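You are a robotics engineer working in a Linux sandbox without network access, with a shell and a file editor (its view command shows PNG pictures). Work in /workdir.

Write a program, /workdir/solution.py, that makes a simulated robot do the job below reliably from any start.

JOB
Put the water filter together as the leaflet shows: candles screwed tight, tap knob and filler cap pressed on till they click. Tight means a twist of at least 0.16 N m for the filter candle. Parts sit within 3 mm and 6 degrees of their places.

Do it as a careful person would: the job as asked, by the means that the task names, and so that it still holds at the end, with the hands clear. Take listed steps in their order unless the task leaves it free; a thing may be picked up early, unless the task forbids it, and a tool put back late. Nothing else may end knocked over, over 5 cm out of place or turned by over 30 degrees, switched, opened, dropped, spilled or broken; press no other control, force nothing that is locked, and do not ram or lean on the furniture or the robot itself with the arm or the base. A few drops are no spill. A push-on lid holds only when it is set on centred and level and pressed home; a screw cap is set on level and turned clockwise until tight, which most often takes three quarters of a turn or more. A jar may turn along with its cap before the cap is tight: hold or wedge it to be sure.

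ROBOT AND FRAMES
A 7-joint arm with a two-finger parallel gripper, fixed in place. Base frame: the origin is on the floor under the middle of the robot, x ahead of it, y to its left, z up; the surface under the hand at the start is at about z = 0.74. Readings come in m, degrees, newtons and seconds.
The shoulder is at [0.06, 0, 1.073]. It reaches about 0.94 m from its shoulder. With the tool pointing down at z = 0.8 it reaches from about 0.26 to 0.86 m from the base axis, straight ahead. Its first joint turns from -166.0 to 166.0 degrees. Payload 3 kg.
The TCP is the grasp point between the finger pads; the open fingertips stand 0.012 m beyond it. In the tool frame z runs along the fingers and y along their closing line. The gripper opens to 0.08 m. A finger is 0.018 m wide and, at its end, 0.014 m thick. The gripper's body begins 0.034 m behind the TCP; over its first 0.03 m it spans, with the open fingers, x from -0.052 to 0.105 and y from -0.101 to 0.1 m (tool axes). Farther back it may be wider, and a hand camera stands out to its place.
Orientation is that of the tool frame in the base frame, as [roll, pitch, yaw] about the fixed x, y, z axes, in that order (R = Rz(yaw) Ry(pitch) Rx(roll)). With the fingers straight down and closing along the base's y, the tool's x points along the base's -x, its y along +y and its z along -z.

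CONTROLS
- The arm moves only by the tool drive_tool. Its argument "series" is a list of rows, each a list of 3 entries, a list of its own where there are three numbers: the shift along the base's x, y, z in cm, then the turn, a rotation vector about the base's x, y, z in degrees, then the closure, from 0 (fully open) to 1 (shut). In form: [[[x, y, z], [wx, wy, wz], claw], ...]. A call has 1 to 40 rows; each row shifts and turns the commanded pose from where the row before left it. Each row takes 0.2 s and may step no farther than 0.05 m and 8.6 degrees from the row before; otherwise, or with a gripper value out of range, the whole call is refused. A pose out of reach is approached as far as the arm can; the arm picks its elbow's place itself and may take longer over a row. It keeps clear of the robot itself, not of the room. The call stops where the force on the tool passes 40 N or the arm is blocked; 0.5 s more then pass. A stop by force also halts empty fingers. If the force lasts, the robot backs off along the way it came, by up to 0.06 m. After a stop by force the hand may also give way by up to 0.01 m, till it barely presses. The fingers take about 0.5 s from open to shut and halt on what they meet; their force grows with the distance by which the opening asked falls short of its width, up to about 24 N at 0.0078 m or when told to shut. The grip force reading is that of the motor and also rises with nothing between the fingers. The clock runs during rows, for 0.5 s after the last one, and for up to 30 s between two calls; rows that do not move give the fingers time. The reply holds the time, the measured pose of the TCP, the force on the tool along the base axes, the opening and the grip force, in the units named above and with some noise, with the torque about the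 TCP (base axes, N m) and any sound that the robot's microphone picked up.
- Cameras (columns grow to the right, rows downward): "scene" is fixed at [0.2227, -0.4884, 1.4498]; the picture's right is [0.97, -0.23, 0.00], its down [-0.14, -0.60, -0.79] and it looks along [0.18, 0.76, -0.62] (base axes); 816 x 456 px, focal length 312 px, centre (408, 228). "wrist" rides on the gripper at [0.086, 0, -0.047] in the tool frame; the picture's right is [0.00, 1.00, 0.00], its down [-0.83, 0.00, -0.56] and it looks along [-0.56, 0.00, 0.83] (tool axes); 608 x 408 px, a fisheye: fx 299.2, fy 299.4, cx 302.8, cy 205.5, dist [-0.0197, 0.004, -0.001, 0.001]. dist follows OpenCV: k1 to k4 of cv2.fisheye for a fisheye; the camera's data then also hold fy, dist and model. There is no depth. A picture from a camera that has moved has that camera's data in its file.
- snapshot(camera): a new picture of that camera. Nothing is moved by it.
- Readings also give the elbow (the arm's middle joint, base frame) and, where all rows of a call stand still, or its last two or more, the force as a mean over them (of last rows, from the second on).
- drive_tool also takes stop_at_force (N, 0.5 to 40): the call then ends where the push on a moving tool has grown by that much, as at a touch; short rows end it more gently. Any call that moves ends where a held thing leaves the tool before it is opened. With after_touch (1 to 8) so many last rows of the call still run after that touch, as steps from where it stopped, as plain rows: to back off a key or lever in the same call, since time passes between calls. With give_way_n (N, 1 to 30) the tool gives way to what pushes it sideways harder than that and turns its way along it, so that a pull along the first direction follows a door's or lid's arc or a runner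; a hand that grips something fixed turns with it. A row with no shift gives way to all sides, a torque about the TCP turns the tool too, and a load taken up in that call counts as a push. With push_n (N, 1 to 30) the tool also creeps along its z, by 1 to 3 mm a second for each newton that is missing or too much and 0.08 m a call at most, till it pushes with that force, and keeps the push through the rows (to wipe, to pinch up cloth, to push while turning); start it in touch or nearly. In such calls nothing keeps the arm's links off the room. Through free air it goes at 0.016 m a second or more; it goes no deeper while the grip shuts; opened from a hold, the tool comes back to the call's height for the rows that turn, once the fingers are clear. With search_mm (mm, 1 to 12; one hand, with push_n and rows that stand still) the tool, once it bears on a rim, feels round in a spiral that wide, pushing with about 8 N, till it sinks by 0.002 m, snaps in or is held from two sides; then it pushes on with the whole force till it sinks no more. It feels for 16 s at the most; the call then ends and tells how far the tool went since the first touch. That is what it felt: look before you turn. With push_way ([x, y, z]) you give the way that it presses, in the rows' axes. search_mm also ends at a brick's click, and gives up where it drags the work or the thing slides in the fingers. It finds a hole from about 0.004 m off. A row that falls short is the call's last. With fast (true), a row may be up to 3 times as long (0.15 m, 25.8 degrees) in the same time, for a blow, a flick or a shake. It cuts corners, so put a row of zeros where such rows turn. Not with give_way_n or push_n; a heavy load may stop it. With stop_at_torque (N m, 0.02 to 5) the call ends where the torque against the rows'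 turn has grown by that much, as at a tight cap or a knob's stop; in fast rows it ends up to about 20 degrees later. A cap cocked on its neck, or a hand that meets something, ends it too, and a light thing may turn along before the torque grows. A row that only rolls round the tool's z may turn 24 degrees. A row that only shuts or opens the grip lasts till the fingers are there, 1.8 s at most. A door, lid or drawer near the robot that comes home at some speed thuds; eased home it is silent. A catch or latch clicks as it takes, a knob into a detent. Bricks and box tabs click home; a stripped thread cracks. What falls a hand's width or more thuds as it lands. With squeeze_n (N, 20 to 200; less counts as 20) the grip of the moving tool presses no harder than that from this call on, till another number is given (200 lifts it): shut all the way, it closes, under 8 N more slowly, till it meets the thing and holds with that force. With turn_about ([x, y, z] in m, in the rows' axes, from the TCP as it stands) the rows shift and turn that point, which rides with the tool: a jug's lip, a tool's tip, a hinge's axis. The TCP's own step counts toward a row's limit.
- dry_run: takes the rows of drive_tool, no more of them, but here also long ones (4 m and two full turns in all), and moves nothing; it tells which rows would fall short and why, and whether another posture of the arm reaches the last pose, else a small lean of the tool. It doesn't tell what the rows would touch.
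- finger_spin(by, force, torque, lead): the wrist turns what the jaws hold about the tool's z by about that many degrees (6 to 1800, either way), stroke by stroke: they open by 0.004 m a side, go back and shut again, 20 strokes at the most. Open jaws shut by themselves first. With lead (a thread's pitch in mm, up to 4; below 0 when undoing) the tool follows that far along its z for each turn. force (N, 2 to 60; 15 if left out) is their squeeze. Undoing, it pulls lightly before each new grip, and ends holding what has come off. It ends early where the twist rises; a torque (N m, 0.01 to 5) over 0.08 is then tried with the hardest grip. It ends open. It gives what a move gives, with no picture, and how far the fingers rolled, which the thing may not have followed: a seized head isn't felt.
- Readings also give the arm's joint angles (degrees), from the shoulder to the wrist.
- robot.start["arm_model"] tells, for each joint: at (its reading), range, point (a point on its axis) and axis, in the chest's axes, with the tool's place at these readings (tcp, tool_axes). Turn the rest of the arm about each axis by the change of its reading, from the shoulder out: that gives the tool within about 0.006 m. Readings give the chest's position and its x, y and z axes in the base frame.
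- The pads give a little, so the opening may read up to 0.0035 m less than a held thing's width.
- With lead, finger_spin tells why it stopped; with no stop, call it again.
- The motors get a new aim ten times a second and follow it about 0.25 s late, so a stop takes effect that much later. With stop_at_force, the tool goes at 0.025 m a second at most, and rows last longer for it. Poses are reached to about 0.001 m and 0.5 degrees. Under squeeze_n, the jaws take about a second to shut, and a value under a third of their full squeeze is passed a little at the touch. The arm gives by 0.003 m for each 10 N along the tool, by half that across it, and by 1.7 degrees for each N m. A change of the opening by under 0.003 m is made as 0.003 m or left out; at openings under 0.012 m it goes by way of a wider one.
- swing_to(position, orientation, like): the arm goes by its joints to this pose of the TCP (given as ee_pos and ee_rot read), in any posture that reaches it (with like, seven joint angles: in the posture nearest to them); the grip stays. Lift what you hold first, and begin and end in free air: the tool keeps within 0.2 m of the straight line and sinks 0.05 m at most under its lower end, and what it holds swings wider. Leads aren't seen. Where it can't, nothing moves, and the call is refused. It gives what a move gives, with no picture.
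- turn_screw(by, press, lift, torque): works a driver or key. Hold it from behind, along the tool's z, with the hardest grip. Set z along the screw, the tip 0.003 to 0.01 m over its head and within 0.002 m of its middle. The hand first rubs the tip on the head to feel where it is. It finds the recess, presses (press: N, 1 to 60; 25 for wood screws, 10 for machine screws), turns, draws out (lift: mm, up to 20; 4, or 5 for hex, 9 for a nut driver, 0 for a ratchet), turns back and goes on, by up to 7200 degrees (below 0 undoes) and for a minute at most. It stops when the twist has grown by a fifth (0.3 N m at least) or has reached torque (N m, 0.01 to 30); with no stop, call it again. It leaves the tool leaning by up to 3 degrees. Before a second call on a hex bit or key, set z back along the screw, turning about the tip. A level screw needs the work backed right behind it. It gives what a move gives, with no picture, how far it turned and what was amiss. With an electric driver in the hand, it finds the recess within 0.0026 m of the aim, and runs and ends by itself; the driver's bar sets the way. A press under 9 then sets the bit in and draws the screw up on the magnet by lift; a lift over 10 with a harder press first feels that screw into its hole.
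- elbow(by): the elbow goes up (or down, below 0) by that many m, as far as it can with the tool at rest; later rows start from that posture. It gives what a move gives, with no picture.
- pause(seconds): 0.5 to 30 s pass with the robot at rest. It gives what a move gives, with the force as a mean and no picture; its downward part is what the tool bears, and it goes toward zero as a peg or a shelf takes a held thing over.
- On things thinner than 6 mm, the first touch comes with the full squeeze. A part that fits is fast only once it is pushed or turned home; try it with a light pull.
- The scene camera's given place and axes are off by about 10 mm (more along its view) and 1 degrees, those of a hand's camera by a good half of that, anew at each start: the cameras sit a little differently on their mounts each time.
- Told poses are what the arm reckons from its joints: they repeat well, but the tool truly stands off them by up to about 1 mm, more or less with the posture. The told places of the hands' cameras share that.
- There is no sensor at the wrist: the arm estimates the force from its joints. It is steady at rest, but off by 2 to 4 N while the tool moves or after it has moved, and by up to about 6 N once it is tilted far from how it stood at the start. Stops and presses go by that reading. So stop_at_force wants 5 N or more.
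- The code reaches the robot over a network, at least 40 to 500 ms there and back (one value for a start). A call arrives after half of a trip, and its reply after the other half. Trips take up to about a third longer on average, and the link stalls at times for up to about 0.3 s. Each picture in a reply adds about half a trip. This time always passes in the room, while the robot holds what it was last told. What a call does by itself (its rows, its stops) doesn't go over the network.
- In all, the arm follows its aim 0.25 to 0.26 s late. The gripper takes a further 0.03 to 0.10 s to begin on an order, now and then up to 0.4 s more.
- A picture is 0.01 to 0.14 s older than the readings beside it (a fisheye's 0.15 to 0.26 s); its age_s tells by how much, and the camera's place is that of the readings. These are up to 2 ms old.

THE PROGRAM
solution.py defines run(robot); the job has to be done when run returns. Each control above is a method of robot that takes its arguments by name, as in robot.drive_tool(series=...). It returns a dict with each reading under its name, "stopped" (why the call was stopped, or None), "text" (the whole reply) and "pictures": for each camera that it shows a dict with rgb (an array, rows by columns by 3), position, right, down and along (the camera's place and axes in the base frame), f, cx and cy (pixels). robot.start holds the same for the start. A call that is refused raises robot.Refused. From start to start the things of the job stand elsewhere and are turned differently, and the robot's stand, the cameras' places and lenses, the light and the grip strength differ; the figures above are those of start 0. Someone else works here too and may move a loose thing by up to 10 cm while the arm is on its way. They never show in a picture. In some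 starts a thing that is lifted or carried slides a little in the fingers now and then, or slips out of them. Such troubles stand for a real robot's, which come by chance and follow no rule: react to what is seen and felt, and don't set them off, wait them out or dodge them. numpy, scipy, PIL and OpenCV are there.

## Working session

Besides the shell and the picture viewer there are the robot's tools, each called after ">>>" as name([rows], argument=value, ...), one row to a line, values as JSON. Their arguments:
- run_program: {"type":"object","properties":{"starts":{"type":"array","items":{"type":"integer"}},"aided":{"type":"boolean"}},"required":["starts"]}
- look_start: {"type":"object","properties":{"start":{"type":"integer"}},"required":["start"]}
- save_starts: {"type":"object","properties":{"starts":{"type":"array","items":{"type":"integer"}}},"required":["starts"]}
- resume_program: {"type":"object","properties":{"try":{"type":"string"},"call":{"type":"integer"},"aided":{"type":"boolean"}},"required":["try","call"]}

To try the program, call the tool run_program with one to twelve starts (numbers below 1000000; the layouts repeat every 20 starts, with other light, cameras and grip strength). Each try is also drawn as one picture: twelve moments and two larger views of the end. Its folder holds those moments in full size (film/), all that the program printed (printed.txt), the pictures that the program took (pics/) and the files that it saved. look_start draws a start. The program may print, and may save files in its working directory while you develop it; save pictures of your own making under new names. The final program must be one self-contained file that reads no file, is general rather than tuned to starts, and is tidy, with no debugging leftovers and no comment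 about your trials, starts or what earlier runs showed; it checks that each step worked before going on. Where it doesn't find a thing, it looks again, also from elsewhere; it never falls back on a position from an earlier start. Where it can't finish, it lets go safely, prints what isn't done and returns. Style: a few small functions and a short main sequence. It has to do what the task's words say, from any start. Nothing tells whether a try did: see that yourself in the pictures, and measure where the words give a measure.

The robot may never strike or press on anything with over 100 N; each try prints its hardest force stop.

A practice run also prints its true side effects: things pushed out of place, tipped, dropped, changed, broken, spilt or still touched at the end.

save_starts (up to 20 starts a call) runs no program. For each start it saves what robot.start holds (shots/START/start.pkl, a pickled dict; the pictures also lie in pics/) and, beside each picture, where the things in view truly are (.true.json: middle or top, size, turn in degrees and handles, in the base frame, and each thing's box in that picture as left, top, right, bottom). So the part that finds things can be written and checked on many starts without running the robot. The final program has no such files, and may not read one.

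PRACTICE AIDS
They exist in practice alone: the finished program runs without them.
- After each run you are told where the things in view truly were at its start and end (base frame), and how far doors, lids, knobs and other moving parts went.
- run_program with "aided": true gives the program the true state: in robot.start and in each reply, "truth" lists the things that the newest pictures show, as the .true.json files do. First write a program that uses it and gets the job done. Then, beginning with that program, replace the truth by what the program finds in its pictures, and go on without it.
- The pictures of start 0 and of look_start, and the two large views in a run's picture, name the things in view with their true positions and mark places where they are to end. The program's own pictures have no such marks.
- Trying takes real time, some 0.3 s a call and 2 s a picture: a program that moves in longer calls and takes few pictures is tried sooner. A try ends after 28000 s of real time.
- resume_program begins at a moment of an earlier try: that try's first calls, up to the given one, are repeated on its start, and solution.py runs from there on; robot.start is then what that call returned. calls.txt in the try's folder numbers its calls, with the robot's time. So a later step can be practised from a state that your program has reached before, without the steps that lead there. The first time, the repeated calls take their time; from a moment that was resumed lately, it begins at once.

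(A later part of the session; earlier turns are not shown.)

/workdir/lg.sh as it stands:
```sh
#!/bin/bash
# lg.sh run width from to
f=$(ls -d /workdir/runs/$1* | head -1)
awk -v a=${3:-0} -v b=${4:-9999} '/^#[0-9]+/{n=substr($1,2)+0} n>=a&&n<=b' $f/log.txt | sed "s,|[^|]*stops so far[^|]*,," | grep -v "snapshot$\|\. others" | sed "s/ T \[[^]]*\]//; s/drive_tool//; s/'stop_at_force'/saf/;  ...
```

```bash
cd /workdir && for f in runs/029* runs/026* runs/024* runs/028*; do grep -A4 -E "TEST DROP|left the tool" $f/log.txt | grep -E "TEST DROP|MISHAP" | sed -E 's/.*TEST DROP.*/T/; s/.*MISHAP ([a-z]+) .* S \[ *([-0-9.]+) +([-0-9.]+) +([-0-9.]+) *\] up.*/\1 \4;/' | tr '\n' ' ' | sed "s,^,$(basename $f) ,"; echo; done | grep .; ls runs/029_start57; grep -i -B1 -A1 "drop" runs/029_start57/calls.txt | head
```

```text
029_start52 T knob 160.3; T cartridge 215.1; T washer 270.1; candle 109.8; T candle 283.4; T sieve 310.4; T cap 241.3; 
029_start53 T knob 159.; T cartridge 215.1; 
029_start54 T knob 158.4; T cartridge 212.9; T washer 267.6; T candle 283.1; T sieve 311.5; T cap 323.2; 
029_start55 T knob 158.6; T cartridge 214.3; T washer 271.8; T candle 283.9; T sieve 264.3; T cap 323.6; 
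029_start56 T knob 159.3; T cartridge 214.6; T washer 269.5; T sieve 312.; T cap 323.3; 
029_start57 T knob 157.9; knob 43.4; T cartridge 213.3; T washer 270.9; candle 280.3; T candle 267.4; T sieve 311.2; T cap 325.1; 
026_start43 candle 29.9; 
026_start45 washer 269.9; 
026_start48 grid 121.7; tank 29.4; 
026_start49 candle 126.2; 
026_start51 cover 320.3; 
024_start32 washer 271.4; cap 307.2; 
calls.txt
film
film.png
log.txt
pics
printed.txt
solution.py
state0.pkl
state1.pkl
state10.pkl
state11.pkl
state12.pkl
state13.pkl
state14.pkl
state15.pkl
state2.pkl
state3.pkl
state4.pkl
state5.pkl
state6.pkl
state7.pkl
state8.pkl
state9.pkl
v002.pkl
v004.pkl
v006.pkl
v008.pkl
v010.pkl
v012.pkl
v014.pkl
v016.pkl
v020.pkl
v023.pkl
v025.pkl
v028.pkl
v030.pkl
v032.pkl
v034.pkl
v036.pkl
v039.pkl
v041.pkl
v045.pkl
v047.pkl
v050.pkl
v053.pkl
v055.pkl
v058.pkl
v062.pkl
v065.pkl
v067.pkl
v070.pkl
v072.pkl
v077.pkl
v081.pkl
v084.pkl
v086.pkl
v089.pkl
v091.pkl
v094.pkl
v098.pkl
v101.pkl
v104.pkl
v107.pkl
v110.pkl
v113.pkl
v115.pkl
v117.pkl
v119.pkl
v124.pkl
v126.pkl
v128.pkl
v132.pkl
v135.pkl
v138.pkl
v140.pkl
v145.pkl
v147.pkl
v149.pkl
v151.pkl
v154.pkl
v157.pkl
v160.pkl
v162.pkl
v164.pkl
v166.pkl
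v168.pkl
v170.pkl
v172.pkl
v175.pkl
v178.pkl
v184.pkl
v186.pkl
v188.pkl
v190.pkl
v192.pkl
v195.pkl
v197.pkl
v201.pkl
v205.pkl
v207.pkl
v215.pkl
v217.pkl
v220.pkl
v223.pkl
v225.pkl
v227.pkl
v229.pkl
v232.pkl
v235.pkl
v237.pkl
v241.pkl
v245.pkl
v247.pkl
v250.pkl
v252.pkl
v256.pkl
v258.pkl
v260.pkl
v263.pkl
v265.pkl
v269.pkl
v271.pkl
v274.pkl
v277.pkl
v279.pkl
v283.pkl
v285.pkl
v287.pkl
v289.pkl
v291.pkl
v293.pkl
v297.pkl
v299.pkl
v301.pkl
v303.pkl
v305.pkl
v309.pkl
v311.pkl
v314.pkl
v316.pkl
v319.pkl
v321.pkl
v326.pkl
v328.pkl
v330.pkl
v332.pkl
v334.pkl
v337.pkl
v340.pkl
v346.pkl
v350.pkl
v352.pkl
v354.pkl
v356.pkl
v359.pkl
v361.pkl
v363.pkl
v367.pkl
v370.pkl
v372.pkl
v375.pkl
v377.pkl
v379.pkl
v383.pkl
v386.pkl
v388.pkl
v391.pkl
v393.pkl
v396.pkl
v400.pkl
v403.pkl
v405.pkl
v408.pkl
v410.pkl
v415.pkl
v419.pkl
v422.pkl
v425.pkl
v428.pkl
v431.pkl
v434.pkl
v436.pkl
v438.pkl
v440.pkl
v442.pkl
v445.pkl
v447.pkl
v451.pkl
v453.pkl
v455.pkl
v458.pkl
v460.pkl
v462.pkl
v466.pkl
v469.pkl
v471.pkl
v474.pkl
v476.pkl
v479.pkl
v481.pkl
v485.pkl
v487.pkl
v490.pkl
v493.pkl
v495.pkl
v499.pkl
v503.pkl
v510.pkl
v515.pkl
v518.pkl
v521.pkl
v523.pkl
v526.pkl
v530.pkl
v537.pkl
v540.pkl
v542.pkl
v545.pkl
v548.pkl
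v551.pkl
v553.pkl
v557.pkl
v559.pkl
v561.pkl
v564.pkl
v566.pkl
v570.pkl
v572.pkl
v574.pkl
v577.pkl
v579.pkl
v586.pkl
v590.pkl
v599.pkl
v602.pkl
v605.pkl
v608.pkl
v610.pkl
v612.pkl
v616.pkl
v618.pkl
v621.pkl
v623.pkl
v628.pkl
v631.pkl
v633.pkl
v636.pkl
v639.pkl
v642.pkl
v646.pkl
v648.pkl
v651.pkl
v655.pkl
v659.pkl
v664.pkl
v666.pkl
v668.pkl
v670.pkl
v672.pkl
v674.pkl
v676.pkl
v681.pkl
v684.pkl
v686.pkl
v689.pkl
v693.pkl
v696.pkl
v698.pkl
v701.pkl
v704.pkl
v707.pkl
v709.pkl
v713.pkl
v715.pkl
v718.pkl
v721.pkl
v723.pkl
v726.pkl
v730.pkl
v733.pkl
v735.pkl
v738.pkl
v741.pkl
v744.pkl
v746.pkl
v748.pkl
v750.pkl
v752.pkl
v755.pkl
v757.pkl
v762.pkl
v766.pkl
```

```bash
cd /workdir && ./lg.sh 029_start57 130 226 268 | grep -E "saf: 5|MISHAP|seated|found|heard|load" ; echo; ./lg.sh 029_start57 130 312 372 | grep -E "saf: 5|MISHAP|seated|found|heard|load| in \["; echo; ./lg.sh 029_start57 130 486 660 | grep -E "saf: 5|MISHAP|seated|found|heard| in \[|checkpoint|spin"
```

```text
 . seated [2.7 -4.1 -7.5] 2.8 cartridge m0.35 S [2.4 -4.8 80.2] up [0.5 -2.7] yaw -0.0 H [7.3 -3.2 257.2] err [276.9 -172.4 96.3] 
 . load 0 0.6 px 0.00 candle m0.67 S [156.9 -46.9 30.2] up [-0.2 0.7] yaw -0.2 H [8.6 0.6 72.2] err [-0.4 0.5 -0.2] tilt 0
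 . load 0 0.2 px 0.00 candle m0.68 S [-299.9 -180.3 40.4] up [0.3 -0.1] yaw 10.0 H [8.6 0.7 72.3] err [-0.8 0.7 0.] tilt 1
#238 {saf: 5} t528 p [0.1766, 0.6557, 0.8123] F [-1.9, -1.9, 0.3] o23.2  12: FORCE
 . load 0 1.8 px 0.00 washer m0.67 S [153.4 -139.5 30.4] up [0.3 0.] yaw -0.0 H [-0.5 0. 16.] err [1.3 1.1 -1.] tilt 1
 . load 0 0.1 px 0.00 washer m0.72 S [-150.4 -210.8 39.2] up [0.1 0.2] yaw 77.0 H [-0.7 0. 16.] err [0.2 1.5 -1.1] tilt 1
#253 {saf: 5} t566 p [0.261, 0.5291, 0.7552] F [-1.0, -0.8, 0.2] o30.1  12: FORCE
 . load 0 0.4 px 0.00 candle m0.69 S [223.6 -53.1 30.1] up [-0.1 0.3] yaw -0.0 H [-0. 0.1 73.2] err [0.2 0.7 -0.2] tilt 0
 . load 0 0.2 px 0.00 candle m0.66 S [-225.4 -91.3 40.5] up [0.1 0.3] yaw 39.9 H [0. 0.1 73.2] err [-0.1 0.2 0.2] tilt 0
#266 {saf: 5} t600 p [0.292, 0.667, 0.8131] F [-0.3, -1.4, -0.4] o22.6  12: FORCE

 . load 0 0.3 px 0.00 cartridge m0.67 S [-334.7 -112.8 52.5] up [29. 49.4] yaw 76.7 H [-37.1 0. 2.4] err [0.5 -0. 0.3] tilt 90
 . load 0 0.1 px 0.00 cartridge m0.67 S [199.2 -67. 62.] up [14.6 -55.4] yaw -90.4 H [-37.1 -0.1 2.3] err [-0.3 0.7 -0.1] tilt 90
#322 {saf: 5} t742 p [0.5915, 0.3514, 0.7704] F [0.4, -0.8, 0.1] o43.4  12: FORCE
 . found mineral cartridge cartridge m0.73 S [203.7 -66.7 22.4] up [14.9 -55.3] yaw 106.9 H [-14.2 2.3 167.8] err [0.3 0.6 -0.1] t
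 . load 0 0.3 px 0.00 cartridge m0.39 S [202.9 -66.8 52.2] up [14.6 -55.4] yaw 2.0 H [-34.6 0. 28.7] err [0.4 0.2 -0.1] tilt 90
 . load 0 0.5 px 0.00 cartridge m0.33 S [-227.1 -201.6 43.9] up [1.3 10.6] yaw 85.2 H [-34.6 0.1 29.1] err [0.1 0.8 0.4] tilt 11
#341 {saf: 5} t791 p [0.2134, 0.5886, 0.7887] F [0.5, 0.4, 0.1] o43.4  12: FORCE
 . found mineral cartridge cartridge m0.74 S [-225.4 -200.6 0.] up [-0. -0.] yaw 0.0 H [-19. -1. 189.6] err [0.4 0.8 0.2] tilt 0
 . load 0 0.5 px 0.00 cartridge m0.65 S [-224.8 -201.5 30.3] up [-0.5 -0.3] yaw 0.1 H [1.2 -0.2 73.2] err [-0.1 -0.1 -0.6] tilt 1
 . load 0 0.2 px 0.00 cartridge m0.64 S [-0.8 -0.9 125.] up [0.4 0.5] yaw -19.7 H [1.1 0. 73.2] err [-0.1 0.2 0.1] tilt 0
 . load 0 0.1 px 0.00 cartridge m0.61 S [-0.1 -0.2 99.8] up [-0. 0.1] yaw -20.2 H [1.1 -0. 73.1] err [0.4 0.2 -0.] tilt 0
#364 {saf: 5} t841 p [0.5152, 0.5732, 0.9012] F [0.1, -1.4, -0.3] o14.9  6: FORCE
 . in [-0. 0.3 0.7] cartridge m0.00 S [-0.3 0.1 88.4] up [-0.1 -0.] yaw -20.3 H [1.1 -0.2 73.2] err [0.4 0.5 -0.5] tilt 0
 . seated [1.2 -0.3 0.9] 0.9 cartridge m0.64 S [1. -0.5 88.6] up [-0.9 0.2] yaw -0.3 H [2.4 -0.7 123.4] err [-0.3 -0.3 0.7] tilt 0

#500 {saf: 5} t1106 p [0.4731, 0.6153, 1.0056] F [1.6, 0.1, 0.8] o22.6  6: FORCE
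 . in [0.5 0.6 0.1] candle m0.00 S [-60.9 0.4 188.9] up [-0.1 0.3] yaw -9.9 H [-0.3 0.2 77.1] err [-0.1 0.7 -0.5] tilt 0
 . seated [0. 0.4 -0.2] 0.1 candle m0.75 S [-61. 0.4 188.6] up [-0.1 -0.1] yaw -0.0 H [-0.5 -0. 127.1] err [-0.3 0.6 -0.7] tilt 0
#506 finger_spin {'by': 1440, 'force': 24, 'torque': 0.26, 'lead': 1.6} t1175 p [0.4725, 0.6137, 0.9967] F [1.3, 0.0, 0.1] o35.7 |
#507 finger_spin {'by': 1440, 'force': 24, 'torque': 0.26, 'lead': 1.6} t1195 p [0.4729, 0.6135, 0.9963] F [1.3, -0.7, 0.0] o36.0 
 . seated [0.2 -0.9 -0.1] 0.2 candle m0.72 S [-60.7 -0.5 183.9] up [-0.2 0.] yaw -0.0 H [-1.7 0.5 122.8] err [-0.7 0.9 -0.4] tilt 
=== checkpoint 10 call 511 cpu 96
#527 {saf: 5} t1232 p [0.5153, 0.5733, 1.006] F [1.1, -0.5, 1.0] o22.6  6: FORCE
 . in [0.3 0.4 -0.1] candle m0.00 S [-1.3 0.8 188.7] up [0.1 -0.] yaw -39.1 H [0.4 0.5 77.6] err [0.3 0.6 -0.6] tilt 0
 . seated [-0.2 0.4 -1.3] 0.4 candle m0.69 S [-1.3 0.6 187.5] up [-0.3 0.1] yaw 0.7 H [1. 0.8 128.9] err [0. 0.8 -1.9] tilt 0
#533 finger_spin {'by': 1440, 'force': 24, 'torque': 0.26, 'lead': 1.6} t1301 p [0.5152, 0.5717, 0.9964] F [1.4, -1.0, 0.3] o36.0 
#534 finger_spin {'by': 1440, 'force': 24, 'torque': 0.26, 'lead': 1.6} t1321 p [0.5155, 0.572, 0.9965] F [1.0, -0.3, -0.5] o36.0 
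 . seated [0.6 -0.5 -0.4] 0.3 candle m0.68 S [-0.7 0.1 183.6] up [-0.3 0.] yaw 0.7 H [-0. 0.7 123.4] err [0.1 0.9 -0.8] tilt 0
=== checkpoint 11 call 538 cpu 97
 . MISHAP candle m0.00 S [131.4 -20.4 267.4] up [0.1 0.1] yaw 109.1 H [-0.2 0.4 72.9] err [79.1 -107.1 83.1] tilt 0
 . found filter candle candle m0.81 S [182. -35.5 0.] up [-0. 0.] yaw -0.0 H [17.5 35.9 290.3] err [0.2 0.4 -0.3] tilt 0
#567 {saf: 5} t1396 p [0.1769, 0.6555, 0.813] F [0.5, -0.3, 0.1] o22.6  12: FORCE
#587 {saf: 5} t1435 p [0.5575, 0.5307, 1.0022] F [1.4, 0.4, -1.0] o23.2  5: FORCE
 . in [-0. -0.1 0.5] candle m0.00 S [58.9 -0. 189.3] up [0.2 0.1] yaw 10.6 H [0.7 0.2 73.2] err [0.4 0.5 -0.] tilt 0
 . seated [-0. 0.4 -0.3] 0.7 candle m0.69 S [59.1 0.7 188.5] up [-0.5 -0.4] yaw 0.8 H [0.8 0.4 123.8] err [0.4 0.9 -0.9] tilt 0
#594 finger_spin {'by': 1440, 'force': 24, 'torque': 0.26, 'lead': 1.6} t1508 p [0.5564, 0.5293, 0.9958] F [1.2, -0.9, -0.6] o37.5
#595 finger_spin {'by': 1440, 'force': 24, 'torque': 0.26, 'lead': 1.6} t1530 p [0.5569, 0.5294, 0.9958] F [1.7, -0.7, -0.3] o36.9
#596 finger_spin {'by': 1440, 'force': 24, 'torque': 0.26, 'lead': 1.6} t1541 p [0.5571, 0.5294, 0.9959] F [-0.7, -0.2, -1.0] o36.
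 . seated [-1.1 -1.2 -0.5] 0.6 candle m0.66 S [58. -0.5 183.5] up [0.5 -0.3] yaw 0.8 H [-2.5 -0.4 122.9] err [-0.7 0.5 -0.9] tilt 
=== checkpoint 12 call 600 cpu 102
#619 {saf: 5} t1582 p [0.5133, 0.5702, 1.0359] F [0.2, -0.2, 0.4] o55.2  4: FORCE
 . in [-0.2 -0.3 7.2] cover m0.00 S [-1.6 -1. 247.7] up [0.2 0.1] yaw -0.2 H [11.6 0.2 47.2] err [-0.1 -1.4 -0.5] tilt 0
#629 {saf: 5} t1598 p [0.5136, 0.5707, 1.0362] F [0.9, -0.3, 0.8] o55.2  4: FORCE
 . in [-0.1 -0.3 7.5] cover m0.00 S [-1.6 -0.9 248.] up [0.4 0.1] yaw -0.1 H [10.4 0.3 47.4] err [-1. -2.3 -0.2] tilt 0
#634 {saf: 5} t1604 p [0.5152, 0.5698, 1.0353] F [0.1, -0.3, 0.0] o55.2  5: FORCE
 . in [0.7 -0.6 6.6] cover m0.00 S [0.3 0.2 247.2] up [0.2 -0.6] yaw 0.2 H [10.4 0.3 47.4] err [-0.1 -2.1 -0.1] tilt 1
#640 {saf: 5} t1614 p [0.5124, 0.572, 1.0366] F [-0.3, -1.0, 0.0] o55.2  4: FORCE
 . in [-0.4 -0.1 7.9] cover m0.00 S [-3.2 -0.6 248.5] up [0.3 -0.1] yaw -0.3 H [10.4 0.3 47.4] err [-0.1 -2. 0.2] tilt 0
#649 {saf: 5} t1627 p [0.5148, 0.5729, 1.0372] F [-0.4, -0.8, -1.5] o55.2  4: FORCE
 . in [0.5 0.4 9.] cover m0.00 S [-2. 1.2 249.5] up [0.4 0.] yaw -0.1 H [9.9 0.6 47.] err [-0.9 -1.6 0.3] tilt 1
#656 {saf: 5} t1638 p [0.5123, 0.5708, 1.0368] F [-0.6, 0.6, -0.6] o55.2  3: FORCE
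 . in [-0.3 0.4 8.6] cover m0.00 S [-2.4 -2.1 249.1] up [0.5 0.1] yaw -0.5 H [9.9 0.6 47.] err [-0.4 -2.7 -0.1] tilt 0
 . MISHAP tank m0.00 S [-1.5 -0.8 172.] up [-0. -0.] yaw -0.4 H [31.9 0.1 147.9] err [-0. 0.7 -0.3] tilt 0
#660 {saf: 5} t1649 p [0.7529, 0.4542, 0.7889] F [0.4, -0.4, -0.4] o55.2  12: FORCE
```

```bash
cd /workdir; wc -l src/*.py; cat build.sh; cat src/a_shapes.py src/b_sight.py
```

```text
  249 src/a_shapes.py
  351 src/b_sight.py
  133 src/c_arm.py
  216 src/d_plan.py
  417 src/e_job.py
   23 src/f_main.py
 1389 total
#!/bin/bash
# ./build.sh        final program;   ./build.sh dev "cfg lines"   with the development harness
cd /workdir; cat src/*.py > solution.py
if [ "$1" = dev ]; then cat dev/debug.py >> solution.py; echo -e "$2" > dev/cfg.py; fi
python3 -m py_compile solution.py; rm -rf __pycache__
"""Assembles the water filter in the leaflet's order, guided by the wrist camera and by touch."""
import contextlib
import itertools
import re

import cv2
import numpy as np
from numpy.linalg import inv, norm
from scipy.linalg import block_diag
from scipy.spatial.distance import cdist
from scipy.spatial.transform import Rotation

MM = 0.001
X, Y, Z = np.eye(3)


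class Trouble(Exception):
    """A step that can't be finished."""


# ---------------------------------------------------------------- frames

def pose(place=(0, 0, 0), turn=(0, 0, 0)):
    """A 4x4 frame from a place and a rotation vector in degrees."""
    frame = np.eye(4)
    frame[:3, :3] = Rotation.from_rotvec(np.array(turn, float), degrees=True).as_matrix()
    frame[:3, 3] = place
    return frame


def shift(x=0, y=0, z=0):
    """A shift given in mm."""
    return pose(np.array([x, y, z]) * MM)


def spin(axis, degrees):
    return pose(turn=axis * degrees)


def nudged(frame, move=(0, 0, 0), turn=(0, 0, 0)):
    """The frame shifted, and turned about its own origin, along the base's axes."""
    result = pose(turn=turn) @ frame
    result[:3, 3] = frame[:3, 3] + move
    return result


def carry(frame, points):
    """Points of a frame, or of each of many frames, in the base's axes."""
    return points @ frame[..., :3, :3].swapaxes(-1, -2) + (frame[:3, 3] if frame.ndim == 2 else frame[:, None, :3, 3])


def unit(vectors):
    return vectors / (norm(vectors, axis=-1, keepdims=True) + 1e-12)


def turn_between(a, b):
    return Rotation.from_matrix(b[:3, :3] @ a[:3, :3].T).as_rotvec(degrees=True)


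def bearing(vector):
    return np.degrees(np.arctan2(vector[1], vector[0]))


def tilt(frame):
    return np.degrees(np.arccos(np.clip(frame[2, 2], -1, 1)))


def ramp(value, low, high):
    return np.clip((value - low) / (high - low), 0, 1)


# ---------------------------------------------------------------- shapes of the parts

def beyond(points, core):
    """Signed distance of points from a box of half sizes `core`."""
    d = np.abs(points) - core
    return norm(np.maximum(d, 0), axis=-1) + np.minimum(d.max(-1), 0)


class Shell:
    """A profile of (r, z) corners in mm, swept round a rectangle of half sizes `core`."""
    CELL = 0.25 * MM

    def __init__(self, profile, core=(0, 0), frame=np.eye(4), clear=False):
        self.profile, self.core = np.array(profile) * MM, np.array(core) * MM
        self.frame, self.clear = frame, clear
        self.origin = self.profile.min(0) - MM
        cells = np.int32((self.profile - self.origin) / self.CELL)
        self.section = cv2.fillPoly(np.zeros(cells.max(0)[::-1] + 5, np.uint8), [cells], 1)
        wide = self.core + self.profile[:, 0].max()
        self.box = np.array([[*-wide, self.profile[:, 1].min()], [*wide, self.profile[:, 1].max()]])
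        self.edges = self.sample_edges()

    def outline(self, r):
        """Points round the outline at offset r, and their outward directions."""
        points, outs = [], []
        arc = max(round(r * np.pi / 2 / (3 * MM)), 0 if self.core.any() else 5)
        for k, sign in enumerate(([1, 1], [-1, 1], [-1, -1], [1, -1])):
            corner = (self.core + min(r, 0)) * sign
            angles = (k + (np.arange(arc) + 0.5) / max(arc, 1)) * np.pi / 2
            count = round(2 * abs(corner[k % 2]) / (3 * MM))
            along = np.outer((np.arange(count) + 0.5) / max(count, 1), -2 * corner * np.eye(2)[k % 2])
            out = np.r_[np.c_[np.cos(angles), np.sin(angles)], np.tile(sign * np.eye(2)[1 - k % 2], (count, 1))]
            points.append(corner + np.r_[np.zeros((arc, 2)), along] + max(r, 0) * out)
            outs.append(out)
        return np.vstack(points), np.vstack(outs)

    def sample_edges(self):
        """For each sample of a crease or possible contour: point, tangent and both face normals."""
        def lifted(out, rz):
            return np.c_[out * rz[0], np.full(len(out), rz[1])]
        ends = np.roll(self.profile, -1, 0)
        steps = unit(ends - self.profile)
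        normals = np.c_[steps[:, 1], -steps[:, 0]]
        rows = []
        for k, (start, end) in enumerate(zip(self.profile, ends)):
            if start[0] > 0.2 * MM - self.core.min():
                points, out = self.outline(start[0])
                rows.append([lifted(points, (1, start[1])), lifted(out[:, ::-1] * [-1, 1], (1, 0)),
                             lifted(out, normals[k - 1]), lifted(out, normals[k])])
            count = round(abs(end[1] - start[1]) / (3 * MM))
            if normals[k, 0] > 0.5 and min(start[0], end[0]) >= 0:
                angles = np.radians(np.arange(5, 360, 10))
                out, left, right = (np.c_[np.cos(angles + d), np.sin(angles + d)] for d in np.radians([0, -5, 5]))
                for share in (np.arange(count) + 0.5) / max(count, 1):
                    rows.append([lifted(out, start + share * (end - start)) + lifted(self.core * np.sign(out), (1, 0)),
                                 lifted(out, steps[k]), lifted(left, normals[k]), lifted(right, normals[k])])
        edges = np.concatenate([np.stack(row, 1) for row in rows]) @ self.frame[:3, :3].T
        edges[:, 0] += self.frame[:3, 3]
        return edges

    def skin(self):
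        """Points all over the surface."""
        rounds = [np.linspace(start, end, int(norm(end - start) / (8 * MM)) + 1, endpoint=False)
                  for start, end in zip(self.profile, np.roll(self.profile, -1, 0))]
        outlines = [(self.outline(r)[0], z) for r, z in np.vstack(rounds)]
        return carry(self.frame, np.vstack([np.c_[points, np.full(len(points), z)] for points, z in outlines]))

    def hides(self, points, eye):
        """Which of the points (in the part's frame) this shell hides from the eye."""
        points, eye = carry(inv(self.frame), points), carry(inv(self.frame), eye)
        rays, enter, leave = crossing(self.box, points, eye)
        hidden = leave > enter
        if hidden.any():
            enter, leave = enter[hidden, None], leave[hidden, None]
            depth = enter + (leave - enter) * np.linspace(0, 1, int((leave - enter).max() / (1.5 * MM)) + 3)
            path = points[hidden, None] + rays[hidden, None] * depth[..., None]
            cells = (np.stack([beyond(path[..., :2], self.core), path[..., 2]], -1) - self.origin) / self.CELL
            cells = np.clip(cells.astype(int), 0, np.array(self.section.shape[::-1]) - 1)
            hidden[hidden] = self.section[cells[..., 1], cells[..., 0]].any(1)
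        return hidden


def crossing(box, points, eye):
    """The rays from the points to the eye, and where along them they enter and leave the box."""
    rays = unit(eye - points) + 1e-9
    depths = (box[:, None] - points) / rays
    return rays, np.maximum(depths.min(0).max(1), 0.5 * MM), np.minimum(depths.max(0).min(1), norm(eye - points, axis=1))


class Kind:
    """A sort of part: its shells, and the face (z, inner r, outer r, colour) by which it's first noticed."""

    def __init__(self, name, face, shells, period=0):
        self.name, self.shells, self.period = name, shells, period
        self.face, self.colour = np.array(face[:3]) * MM, face[3]
        self.edges = np.concatenate([shell.edges for shell in shells])
        self.cloud = np.vstack([shell.skin() for shell in shells])
        self.box = np.array([self.cloud.min(0), self.cloud.max(0)])


def ring(inner, outer, low, high):
    return [(inner, low), (outer, low), (outer, high), (inner, high)]


TANK = (90, 40)
STUDS = (-60, 0, 60)
STAND = Kind("stand", (91, -6, 3, "white"), [
    Shell([(-55, 4), (2.8, 4), (2.8, 90.7), (-6.1, 90.7), (-6.1, 83.5), (-55, 83.5)], (105, 55)),
    Shell([(-36, 4), (2.9, 4), (2.9, 12.8), (-6.3, 12.8), (-6.3, 7), (-36, 7)], (47, 35.3), shift(y=-97.2))], 360)
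DISH = Kind("drip dish", (14, -10, 6.4, "blue"), [
    Shell([(-21.4, 0), (4, 0), (6.4, 3), (6.4, 14), (4, 14), (4, 4), (2, 2), (-21.4, 2)], (33.4, 21.4))], 180)
GRID = Kind("drip grid", (19, -10, 4.6, "grey"), [
    Shell([(-19.5, 0), (4.6, 0), (4.6, 19), (1.6, 19), (1.6, 18.9), (-19.5, 18.9)], (31.5, 19.5))], 180)
LOWER = Kind("lower tank", (100, 5, 8, "white"), [
    Shell(ring(4.8, 8.2, 92, 100), TANK),
    Shell([(-40, 0), (7.2, 0), (8, 92), (5, 92), (4.2, 3), (-40, 3)], TANK, clear=True),
    Shell(ring(24.9, 27, 3, 13)),
    Shell([(0, 5), (6.3, 5), (11, 16), (11, 38), (3.9, 38), (3.9, 46), (3.2, 47.5), (0, 47.5)], frame=shift(y=-97)),
    Shell([(0, 0), (12.8, 0), (12.8, 4.3), (8, 4.3), (8, 40), (0, 40)], frame=shift(0, -48, 25) @ spin(X, 90))], 360)
UPPER = Kind("upper tank", (76, 5, 8, "blue"), [
    Shell(ring(5.1, 8.1, 16.2, 76), TANK),
    Shell([(-40, 0), (4.2, 0), (4.2, 12), (10.7, 12), (10.7, 16.2), (1.4, 16.2), (1.4, 3), (-40, 3)], TANK),
    *(Shell([(0, 3), (6, 3), (6, 21.5), (4.8, 23.5), (0, 23.5)], frame=shift(x)) for x in STUDS)], 180)
COVER = Kind("cover", (32, -12, 0, "white"), [
    Shell([(-43.8, 11), (0, 11), (0, 32), (-43.8, 32)], (93.8, 43.8)),
    Shell([(0, 0), (4, 0), (4, 8), (10.3, 8), (10.3, 11), (0, 11)], TANK),
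    Shell(ring(24.4, 28, 32, 44.2))], 180)
CARTRIDGE = Kind("mineral cartridge", (52, 10, 22, "white"), [
    Shell([(0, 0), (20.5, 0), (22, 2), (22, 52), (18, 56), (7, 56), (8, 74), (6, 77), (0, 77)])])
CANDLE = Kind("filter candle", (74, 0, 12, "blue"), [
    Shell([(0, 12), (6.5, 12), (6.5, 0), (19.6, 0), (19.6, 14), (19, 14), (19, 54), (16, 58), (12.3, 58), (12.3, 74), (0, 74)])])
WASHER = Kind("sealing washer", (8, 6.6, 15.6, "red"), [Shell(ring(6.6, 15.6, 0, 8))])
KNOB = Kind("tap knob", (18, 0, 12, "blue"), [Shell([(0, 9), (4, 9), (4, 0), (12.6, 0), (12.6, 16.3), (11, 18), (0, 18)])])
SIEVE = Kind("filler sieve", (31, 24, 28, "green"), [
    Shell([(0, 0), (20.4, 0), (23.7, 20.2), (28, 20.2), (28, 31.1), (24, 31.1), (24, 23.2), (20.4, 23.2), (18.2, 3.5), (0, 3.5)])])
CAP = Kind("filler cap", (10, 15, 28, "blue"), [
    Shell([(0, 0), (22, 0), (23.7, 8), (28, 8), (28, 10.2), (9, 13.2), (11, 27.1), (9, 29.2), (0, 29.2)])])
PARTS = [UPPER, LOWER, COVER, DISH, SIEVE, CAP, GRID, CARTRIDGE, *[CANDLE] * 3, *[WASHER] * 3, KNOB]
LIES = {CARTRIDGE: [90], CANDLE: [90], WASHER: [30, 50, 70, 90], KNOB: [90, 100, 180],
        SIEVE: [70, 85, 100, 180], CAP: [45, 60, 135, 180]}  # the tilts at which a round part may lie or lean


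def rested(kind, frame, place):
    """The frame shifted so that the part rests at the place's height, with its middle over it."""
    return nudged(frame, place - np.r_[carry(frame, kind.box.mean(0))[:2], carry(frame, kind.cloud)[:, 2].min()])


def hand_boxes(opening):
    """The hand as boxes (lowest and highest corner) in the tool frame: four for the fingers, then the body."""
    w = opening / MM / 2
    boxes = [[(-10.5, w, -10), (10.5, w + 15.5, 12)], [(-10.5, -w - 15.5, -10), (10.5, -w, 12)],
             [(-10.5, w + 3, -40), (10.5, w + 26.5, -10)], [(-10.5, -w - 26.5, -40), (10.5, -w - 3, -10)],
             [(-21, -101, -50), (21, 101, -34)], [(-31, -104, -130), (31, 104, -48)],
             [(-52, -19, -90), (-31, 19, -47)], [(74, -15, -90), (108, 15, -48)],
             [(31, -8, -110), (80, 8, -68)], [(-50, -50, -280), (50, 50, -105)]]
    return np.array(boxes) * MM


class Thing:
    """One part and where it's believed to be."""

    def __init__(self, kind, frame):
        self.kind, self.frame, self.aside = kind, frame, False

    @property
    def place(self):
        return self.frame[:3, 3]

    @property
    def middle(self):
        return carry(self.frame, self.kind.box.mean(0))

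    @property
    def fallen(self):
        return self.kind in LIES and tilt(self.frame) > 20

    def cloud(self):
        return carry(self.frame, self.kind.cloud)


# ---------------------------------------------------------------- pictures

def camera_frame(picture):
    frame = pose(picture["position"])
    frame[:3, :3] = Rotation.from_matrix(np.array([picture[k] for k in ("right", "down", "along")]).T).as_matrix()
    return frame


def lookup(image, pixels):
    flat = np.ascontiguousarray(pixels, np.float32).reshape(len(pixels), -1, 2)
    return cv2.remap(image, flat, None, cv2.INTER_LINEAR).reshape(pixels.shape[:-1] + image.shape[2:])


def edge_field(image):
    """Per pixel, a vector at twice the angle of the colour gradient; its length nears 1 on a clear edge."""
    gx, gy = cv2.Sobel(image, -1, 1, 0, scale=1 / 8), cv2.Sobel(image, -1, 0, 1, scale=1 / 8)
    field = np.dstack([(gx * gx - gy * gy).sum(2), 2 * (gx * gy).sum(2)])
    return field / ((gx * gx + gy * gy).sum(2) + (0.035 * (image.mean(2) + 25)) ** 2)[..., None]


def doubled(normals):
    return np.stack([normals[..., 0] ** 2 - normals[..., 1] ** 2, 2 * normals[..., 0] * normals[..., 1]], -1)


def colour_maps(image):
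    red, green, blue = np.moveaxis(np.log(image + 8), 2, 0)
    light = image.mean(2) / np.percentile(image.mean(2), 99)
    plain = ramp(red - blue, 0.2, 0.08) * ramp(blue - red, 0.55, 0.4) * ramp(green - red, 0.4, 0.28)
    return {"blue": ramp(blue - red, 0.3, 0.5) * ramp(blue - green, 0.1, 0.22), "red": ramp(red - green, 0.5, 0.7),
            "green": ramp(green - red, 0.2, 0.4) * ramp(green - blue, 0.05, 0.2),
            "white": plain * ramp(light, 0.35, 0.6), "grey": plain * ramp(light, 0.65, 0.5)}


class Camera:
    """Where the wrist camera sits on the tool: as told, and as calibrated."""

    def __init__(self, tool, picture):
        self.told = inv(tool) @ camera_frame(picture)
        self.mount = self.told.copy()


class View:
    """A wrist picture, with the tool's pose when it was taken."""

    def __init__(self, camera, picture, reading):
        self.camera, self.lens, self.opening = camera, picture, reading["opening"]
        self.tool = camera_frame(picture) @ inv(camera.told)
        self.tool[:3, 3] = reading["ee_pos"]
        self.image = cv2.GaussianBlur(picture["rgb"].astype(np.float32), (0, 0), 0.7)
        self.field, self.colours = edge_field(self.image), colour_maps(self.image)

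    @property
    def frame(self):
        return self.tool @ self.camera.mount

    def project(self, points):
        x, y, z = np.moveaxis(carry(inv(self.frame), points), -1, 0)
        radius = np.hypot(x, y) + 1e-12
        angle = np.minimum(np.arctan2(radius, z), 1.5)
        scale = angle * np.polyval([*self.lens["dist"][::-1], 1], angle * angle) / radius
        return np.stack([self.lens["f"] * scale * x + self.lens["cx"], self.lens["fy"] * scale * y + self.lens["cy"]], -1)

    def shows(self, points):
        """Which points lie within the lens's circle and the picture, and not behind the hand."""
< truncated lines 329-336 >
...eturn seen

    def stray(self, colour, things):
        """The map of a colour, less what these things account for."""
        image = self.colours[colour].copy()
        for thing in things:
            if thing.kind.colour == colour:
                cv2.fillConvexPoly(image, cv2.convexHull(np.int32(self.project(thing.cloud()))), 0)
        return image

    def edges_of(self, thing, others):
        """The thing's edge samples that this picture should show."""
        eye = carry(inv(thing.frame), self.frame[:3, 3])
        points, _, left, right = np.moveaxis(thing.kind.edges, 1, 0)
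        front = [((eye - points) * side).sum(1) > 0 for side in (left, right)]
        edges = thing.kind.edges[(front[0] != front[1]) | front[0] & ((left * right).sum(1) < 0.9)]
        points = carry(thing.frame, edges[:, 0] + 0.6 * MM * unit(edges[:, 2] + edges[:, 3]))
        seen = self.shows(points)
        for cover in [thing, *(other for other in others if other is not thing)]:
            back = inv(cover.frame)
            for shell in cover.kind.shells:
                if seen.any() and not shell.clear:
                    seen[seen] = ~shell.hides(carry(back, points[seen]), carry(back, self.frame[:3, 3]))
        return edges[seen]

    def trace(self, frame, edges):
        """Points, their pixels, the edges' normals there, and how a point's shift moves it along that normal."""
        points, tangents = carry(frame, edges[:, 0]), edges[:, 1] @ frame[:3, :3].T
        pixels = self.project(points)
        normals = unit(self.project(points + 1e-4 * tangents) - pixels)[:, ::-1] * [-1, 1]
        across = unit(np.cross(points - self.frame[:3, 3], tangents))
        scale = ((self.project(points + 1e-4 * across) - pixels) * normals).sum(1) / 1e-4
        return points, pixels, normals, across * scale[:, None]

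    def nearest_edges(self, pixels, normals, reach):
        """How far along each normal the picture's edge lies, and how clear that edge is."""
        steps = np.arange(-reach - 1, reach + 1.1, 0.5)
        lines = pixels[:, None] + normals[:, None] * steps[:, None]
        colours = sum(lookup(self.image, lines + side * normals[:, None, ::-1] * [-1, 1]) for side in (-1, 0, 1)) / 3
        slope = norm(colours[:, 2:] - colours[:, :-2], axis=2)
        before, middle, after = slope[:, :-2], slope[:, 1:-1], slope[:, 2:]
        merit = np.sqrt(middle) * (middle >= before) * (middle > after) * np.exp(-(steps[2:-2] / reach) ** 2)
        best = np.arange(len(pixels)), merit.argmax(1)
        bend = np.minimum(before[best] - 2 * middle[best] + after[best], -1e-6)
        offsets = steps[2:-2][best[1]] + np.clip(0.25 * (before[best] - after[best]) / bend, -0.25, 0.25)
        return offsets, ramp(middle[best] / (colours[:, 2:-2][best].mean(1) + 20), 0.03, 0.11) * (merit[best] > 0)


# ---------------------------------------------------------------- fitting shapes to pictures

ON_BENCH = np.array([20, 20, 0.01, 0.01, 0.01, 20])
FREE = np.array([3, 3, 3, 4, 4, 4])
MOUNT_DOUBT = np.array([5, 5, 5, 0.6, 0.6, 0.6])
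STEP = np.array([MM] * 3 + [np.pi / 180] * 3)


def stiffness(thing, doubt, about):
    """How strongly a fit holds the thing where it is, if it may move by `doubt` (mm and degrees) in the frame `about`."""
    motion = block_diag(about[:3, :3].T, about[:3, :3].T)
    motion[:3, 3:] = about[:3, :3].T @ np.cross(np.eye(3), about[:3, 3] - thing.place).T * STEP[3] / MM
    own_axis = np.r_[0, 0, 0, thing.frame[:3, 2]] * (0 if thing.kind.period else 1e3)
    return motion.T / doubt ** 2 @ motion + np.outer(own_axis, own_axis)


def fit(things, views, others, doubt, reaches=(4, 3, 2, 1.5), about=None, calibrate=False):
    """Moves the things until their edges match. With `calibrate`, the camera's mount and the bench's height are fitted too."""
    size = 6 * len(things)
    prior = block_diag(*(stiffness(thing, doubt, pose(thing.place) if about is None else about) for thing in things),
                       np.diag(np.r_[MOUNT_DOUBT, 10] ** -2 * (1 if calibrate else 1e8)))
    moved = np.zeros(size + 7)
    seen = [[view.edges_of(thing, others) for view in views] for thing in things]
    for reach in reaches:
        blocks = [edge_equations(thing, view, edges, reach, 6 * k, size)
                  for k, thing in enumerate(things) for view, edges in zip(views, seen[k]) if len(edges)]
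        if not blocks:
            return
        rows, offsets, clarity = (np.concatenate(part) for part in zip(*blocks))
        step = np.zeros(size + 7)
        for _ in range(6):
            weights = 0.3 * clarity / (1 + ((offsets - rows @ step) / (0.3 * reach)) ** 2)
            step = np.linalg.solve(rows.T @ (rows * weights[:, None]) + prior, rows.T @ (weights * offsets) - prior @ moved)
        moved += step
        for k, thing in enumerate(things):
            thing.frame = nudged(thing.frame, (step[6 * k:6 * k + 3] + step[-1] * Z) * MM, step[6 * k + 3:6 * k + 6])
        if calibrate:
            views[0].camera.mount = views[0].camera.mount @ pose(step[size:size + 3] * MM, step[size + 3:size + 6])


def edge_equations(thing, view, edges, reach, column, size):
    points, pixels, normals, rate = view.trace(thing.frame, edges)
    rows = np.zeros((len(edges), size + 7))
    rows[:, column:column + 6] = np.c_[rate, np.cross(points - thing.place, rate)] * STEP
    axes = view.frame[:3, :3]
    rows[:, size:size + 6] = -np.c_[rate @ axes, np.cross(points - view.frame[:3, 3], rate) @ axes] * STEP
    rows[:, -1] = rate[:, 2] * MM
    return (rows, *view.nearest_edges(pixels, normals, reach))


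def best_of(thing, views, others, frames):
    """Puts the thing at that one of the frames where its edges meet the most edges in the pictures."""
    frames, merit = np.array(frames), np.zeros(len(frames))
    for view in views:
        edges = view.edges_of(thing, others)
        if len(edges):
            thinned = edges[::len(edges) // 200 + 1]
            normals = view.trace(thing.frame, thinned)[2]
            pixels = view.project(carry(frames, thinned[:, 0]))
            merit += len(edges) * (lookup(view.field, pixels) * doubled(normals)).sum(2).mean(1)
    thing.frame = frames[merit.argmax()]


def around(frame, moves=(), turns=(), pivot=None):
    """All frames got by shifts (axis, span in mm, step) and turns (axis, span in degrees, step) about the pivot."""
    def sums(spans):
        ranges = [np.outer(np.arange(-(span // step), span // step + 1) * step, axis) for axis, span, step in spans]
        return np.array([sum(choice, np.zeros(3)) for choice in itertools.product(*ranges)])
    centre = pose(frame[:3, 3] if pivot is None else pivot)
    turned = np.array([centre @ pose(turn=turn) @ inv(centre) @ frame for turn in sums(turns)])
    frames = np.tile(turned, (len(sums(moves)), 1, 1))
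    frames[:, :3, 3] += np.repeat(sums(moves), len(turned), 0) * MM
    return frames


def face_points(kind, share):
    z, inner, outer = kind.face
    points, out = kind.shells[0].outline(inner + share * (outer - inner))
    return np.c_[points, np.full(len(points), z)], out


def hits(view, frame, edges):
    """0 to 1 for each edge sample: whether the picture has an edge there, running the same way."""
    _, pixels, normals, _ = view.trace(frame, edges)
    offsets, clarity = view.nearest_edges(pixels, normals, 2)
    along = ramp((lookup(view.field, pixels) * doubled(normals)).sum(1), 0.1, 0.4)
    return along * (clarity > 0) * ramp(np.abs(offsets), 1.5, 0.8)


def gain(view, edges, old, new):
    """How much better the edges match at the new frame than at the old, judged where the two differ."""
    _, pixels, normals, _ = view.trace(old, edges)
    apart = np.abs(((view.trace(new, edges)[1] - pixels) * normals).sum(1)) > 1.5
    return (hits(view, new, edges) - hits(view, old, edges))[apart].sum() / (apart.sum() + 10)


def match(thing, views, others):
    """0 to 1: how well the thing's edges and colour show in the pictures, where it's believed to be."""
    found, tints = [], []
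    points = thing.cloud()[::5] if thing.fallen else carry(thing.frame, face_points(thing.kind, 0.5)[0])
    for view in views:
        edges = view.edges_of(thing, others)
        if len(edges):
            found.extend(hits(view, thing.frame, edges))
        if len(edges) > 20 and view.shows(points).any():
            tints.extend(lookup(view.colours[thing.kind.colour], view.project(points[view.shows(points)])))
    return np.mean(found) * ramp(np.mean(tints or [1]), 0, 0.35) if len(found) > 20 else 0.0


def drift(thing, view, frame):
    """By how many pixels the thing's edges stand off from where they'd be at that frame."""
    points = thing.kind.edges[:, 0]
    return norm(view.project(carry(thing.frame, points)) - view.project(carry(frame, points)), axis=1).mean()


def uncovered(thing, view, others):
    """The share of the thing's edges that the other things don't hide."""
    return len(view.edges_of(thing, others)) / (len(view.edges_of(thing, [])) + 1)


def in_view(thing, views, others):
    """Whether one of the pictures should show most of the thing, and from near by."""
    points = carry(thing.frame, face_points(thing.kind, 0.5)[0])
    return any(view.shows(points).mean() > 0.7 and norm(thing.place - view.frame[:3, 3]) < 0.35
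               and uncovered(thing, view, others) > 0.7 for view in views)


def settle(thing, views, others, span=6):
    """Fits a thing that stands level within `span` mm of where it's believed to be; returns the match."""
    turns = [(Z, 6, 1.5)] if thing.kind.period else []
    best_of(thing, views, others, around(thing.frame, [(X, span, 1.5), (Y, span, 1.5)], turns))
    fit([thing], views, others, ON_BENCH)
    return match(thing, views, others)


# ---------------------------------------------------------------- finding parts on the bench

def plan_view(views, area, cell, z, colour, known=()):
    """Colour and edge maps of the level z, fused from the pictures, over an area (frame, width, depth)."""
    frame, width, depth = area
    x, y = np.meshgrid(np.arange(-width / 2, width / 2, cell), np.arange(-depth / 2, depth / 2, cell))
    points = carry(frame, np.dstack([x, y, np.full_like(x, z)]))
    total, count = 0, 0
    for view in views:
        pixels, coarse = view.project(points), points[::4, ::4]
        seen = view.shows(coarse.reshape(-1, 3)).reshape(coarse.shape[:2]).astype(np.uint8)
        seen = cv2.resize(cv2.erode(seen, np.ones((3, 3))), x.shape[::-1])
        weight = (seen / norm(points - view.frame[:3, 3], axis=2) ** 2)[..., None]
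        layers = np.dstack([lookup(view.stray(colour, known), pixels), edge_field(lookup(view.image, pixels))])
        total, count = total + weight * layers, count + weight
    return points, np.float32(total / (count + 1))


def peaks(merit, count, apart):
    """Row and column of the highest peaks, that many cells apart."""
    for _ in range(count):
        row, column = np.unravel_index(merit.argmax(), merit.shape)
        if merit[row, column] > 0.02:
            yield row, column
        cv2.circle(merit, (int(column), int(row)), int(apart), 0, -1)


def candidates(kind, views, area, cell):
    """The frames where the kind's face shows best."""
    points, layers = plan_view(views, area, cell, kind.face[0], kind.colour)
    (rim, out), face = face_points(kind, 1), np.vstack([face_points(kind, share)[0] for share in (0.3, 0.5, 0.7)])
    half = int(norm(rim[:, :2], axis=1).max() / cell) + 2

    def response(layer, turn, spots, weights):
        kernel = np.zeros((2 * half + 1,) * 2, np.float32)
        cells = np.round(carry(turn, spots) / cell).astype(int) + half
        np.add.at(kernel, (cells[:, 1], cells[:, 0]), weights / len(spots))
        return cv2.filter2D(layers[..., layer], -1, cv2.GaussianBlur(kernel, (3, 3), 0.7), borderType=cv2.BORDER_CONSTANT)

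    turns, merit = [spin(Z, yaw) for yaw in (range(-90, 90, 3) if kind.period else [0])], []
    for turn in turns:
        angles = doubled(out @ turn[:2, :2].T)
        edge = response(1, turn, rim, angles[:, 0]) + response(2, turn, rim, angles[:, 1])
        merit.append(np.maximum(edge, 0) * np.minimum(response(0, turn, face, 1), 0.6))
    turn_at = np.argmax(merit, 0)
    for peak in peaks(np.max(merit, 0), 20, 0.012 / cell):
        frame = area[0] @ turns[turn_at[peak]]
        frame[:3, 3] = points[peak] - kind.face[0] * Z
        yield frame


def overlaps(a, b):
    def enters(thing, other):
        shell = other.kind.shells[0]
        return beyond(carry(inv(other.frame), thing.cloud())[:, :2], shell.core).min() < shell.profile[:, 0].max() - 6 * MM
    return norm((a.place - b.place)[:2]) < 0.01 or enters(a, b) or enters(b, a)


def find(kind, views, area, others, cell=2 * MM):
    """The best match for one more thing of this kind on the bench, and how good that is."""
    best, best_match = None, 0
    things = (Thing(kind, frame) for frame in candidates(kind, views, area, cell))
    free = (thing for thing in things if not any(overlaps(thing, other) for other in others))
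    for thing in itertools.islice(free, 4):
        found = settle(thing, views, others)
        if found > best_match and any(uncovered(thing, view, others) > 0.55 for view in views):
            best, best_match = thing, found
    return best, best_match


def fallen_candidates(kind, views, area, others):
    """The frames where a part that has fallen over, or onto another, would best cover the stray patches of its colour."""
    points, layers = plan_view(views, area, 4 * MM, 0.02, kind.colour, others)
    patches = cv2.GaussianBlur(layers[..., 0], (0, 0), 2) - cv2.GaussianBlur(layers[..., 0], (0, 0), 7)
    maps = [cv2.GaussianBlur(view.stray(kind.colour, others), (0, 0), 2) for view in views]
    lies = [(0, 0.011), *((tip, -0.02) for tip in LIES[kind])]
    for peak, (tip, level) in itertools.product(peaks(patches, 3, 10), lies):
        guesses = []
        for yaw in range(0, 360, 15) if tip % 180 else [0]:
            frames = around(rested(kind, spin(Z, yaw) @ spin(Y, tip), points[peak] + level * Z), [(X, 36, 3), (Y, 36, 3)])
            spots = carry(frames, kind.cloud[::len(kind.cloud) // 50])
            merit = sum(lookup(image, view.project(spots)).mean(1) for view, image in zip(views, maps))
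            guesses.append((merit.max(), frames[merit.argmax()]))
        yield from (frame for _, frame in sorted(guesses, key=lambda guess: -guess[0])[:8])


def find_fallen(kind, views, area, others):
    """The best match for a round part that has fallen over, and how good that is."""
    results = [(None, 0)]
    for frame in fallen_candidates(kind, views, area, others):
        thing = Thing(kind, frame)
        best_of(thing, views, others, around(frame, [(X, 4, 1), (Y, 4, 1)], [(Z, 8, 4)], thing.middle))
        fit([thing], views, others, FREE, about=pose(thing.middle))
        results.append((thing, match(thing, views, others)))
    return max(results, key=lambda result: result[1])
```

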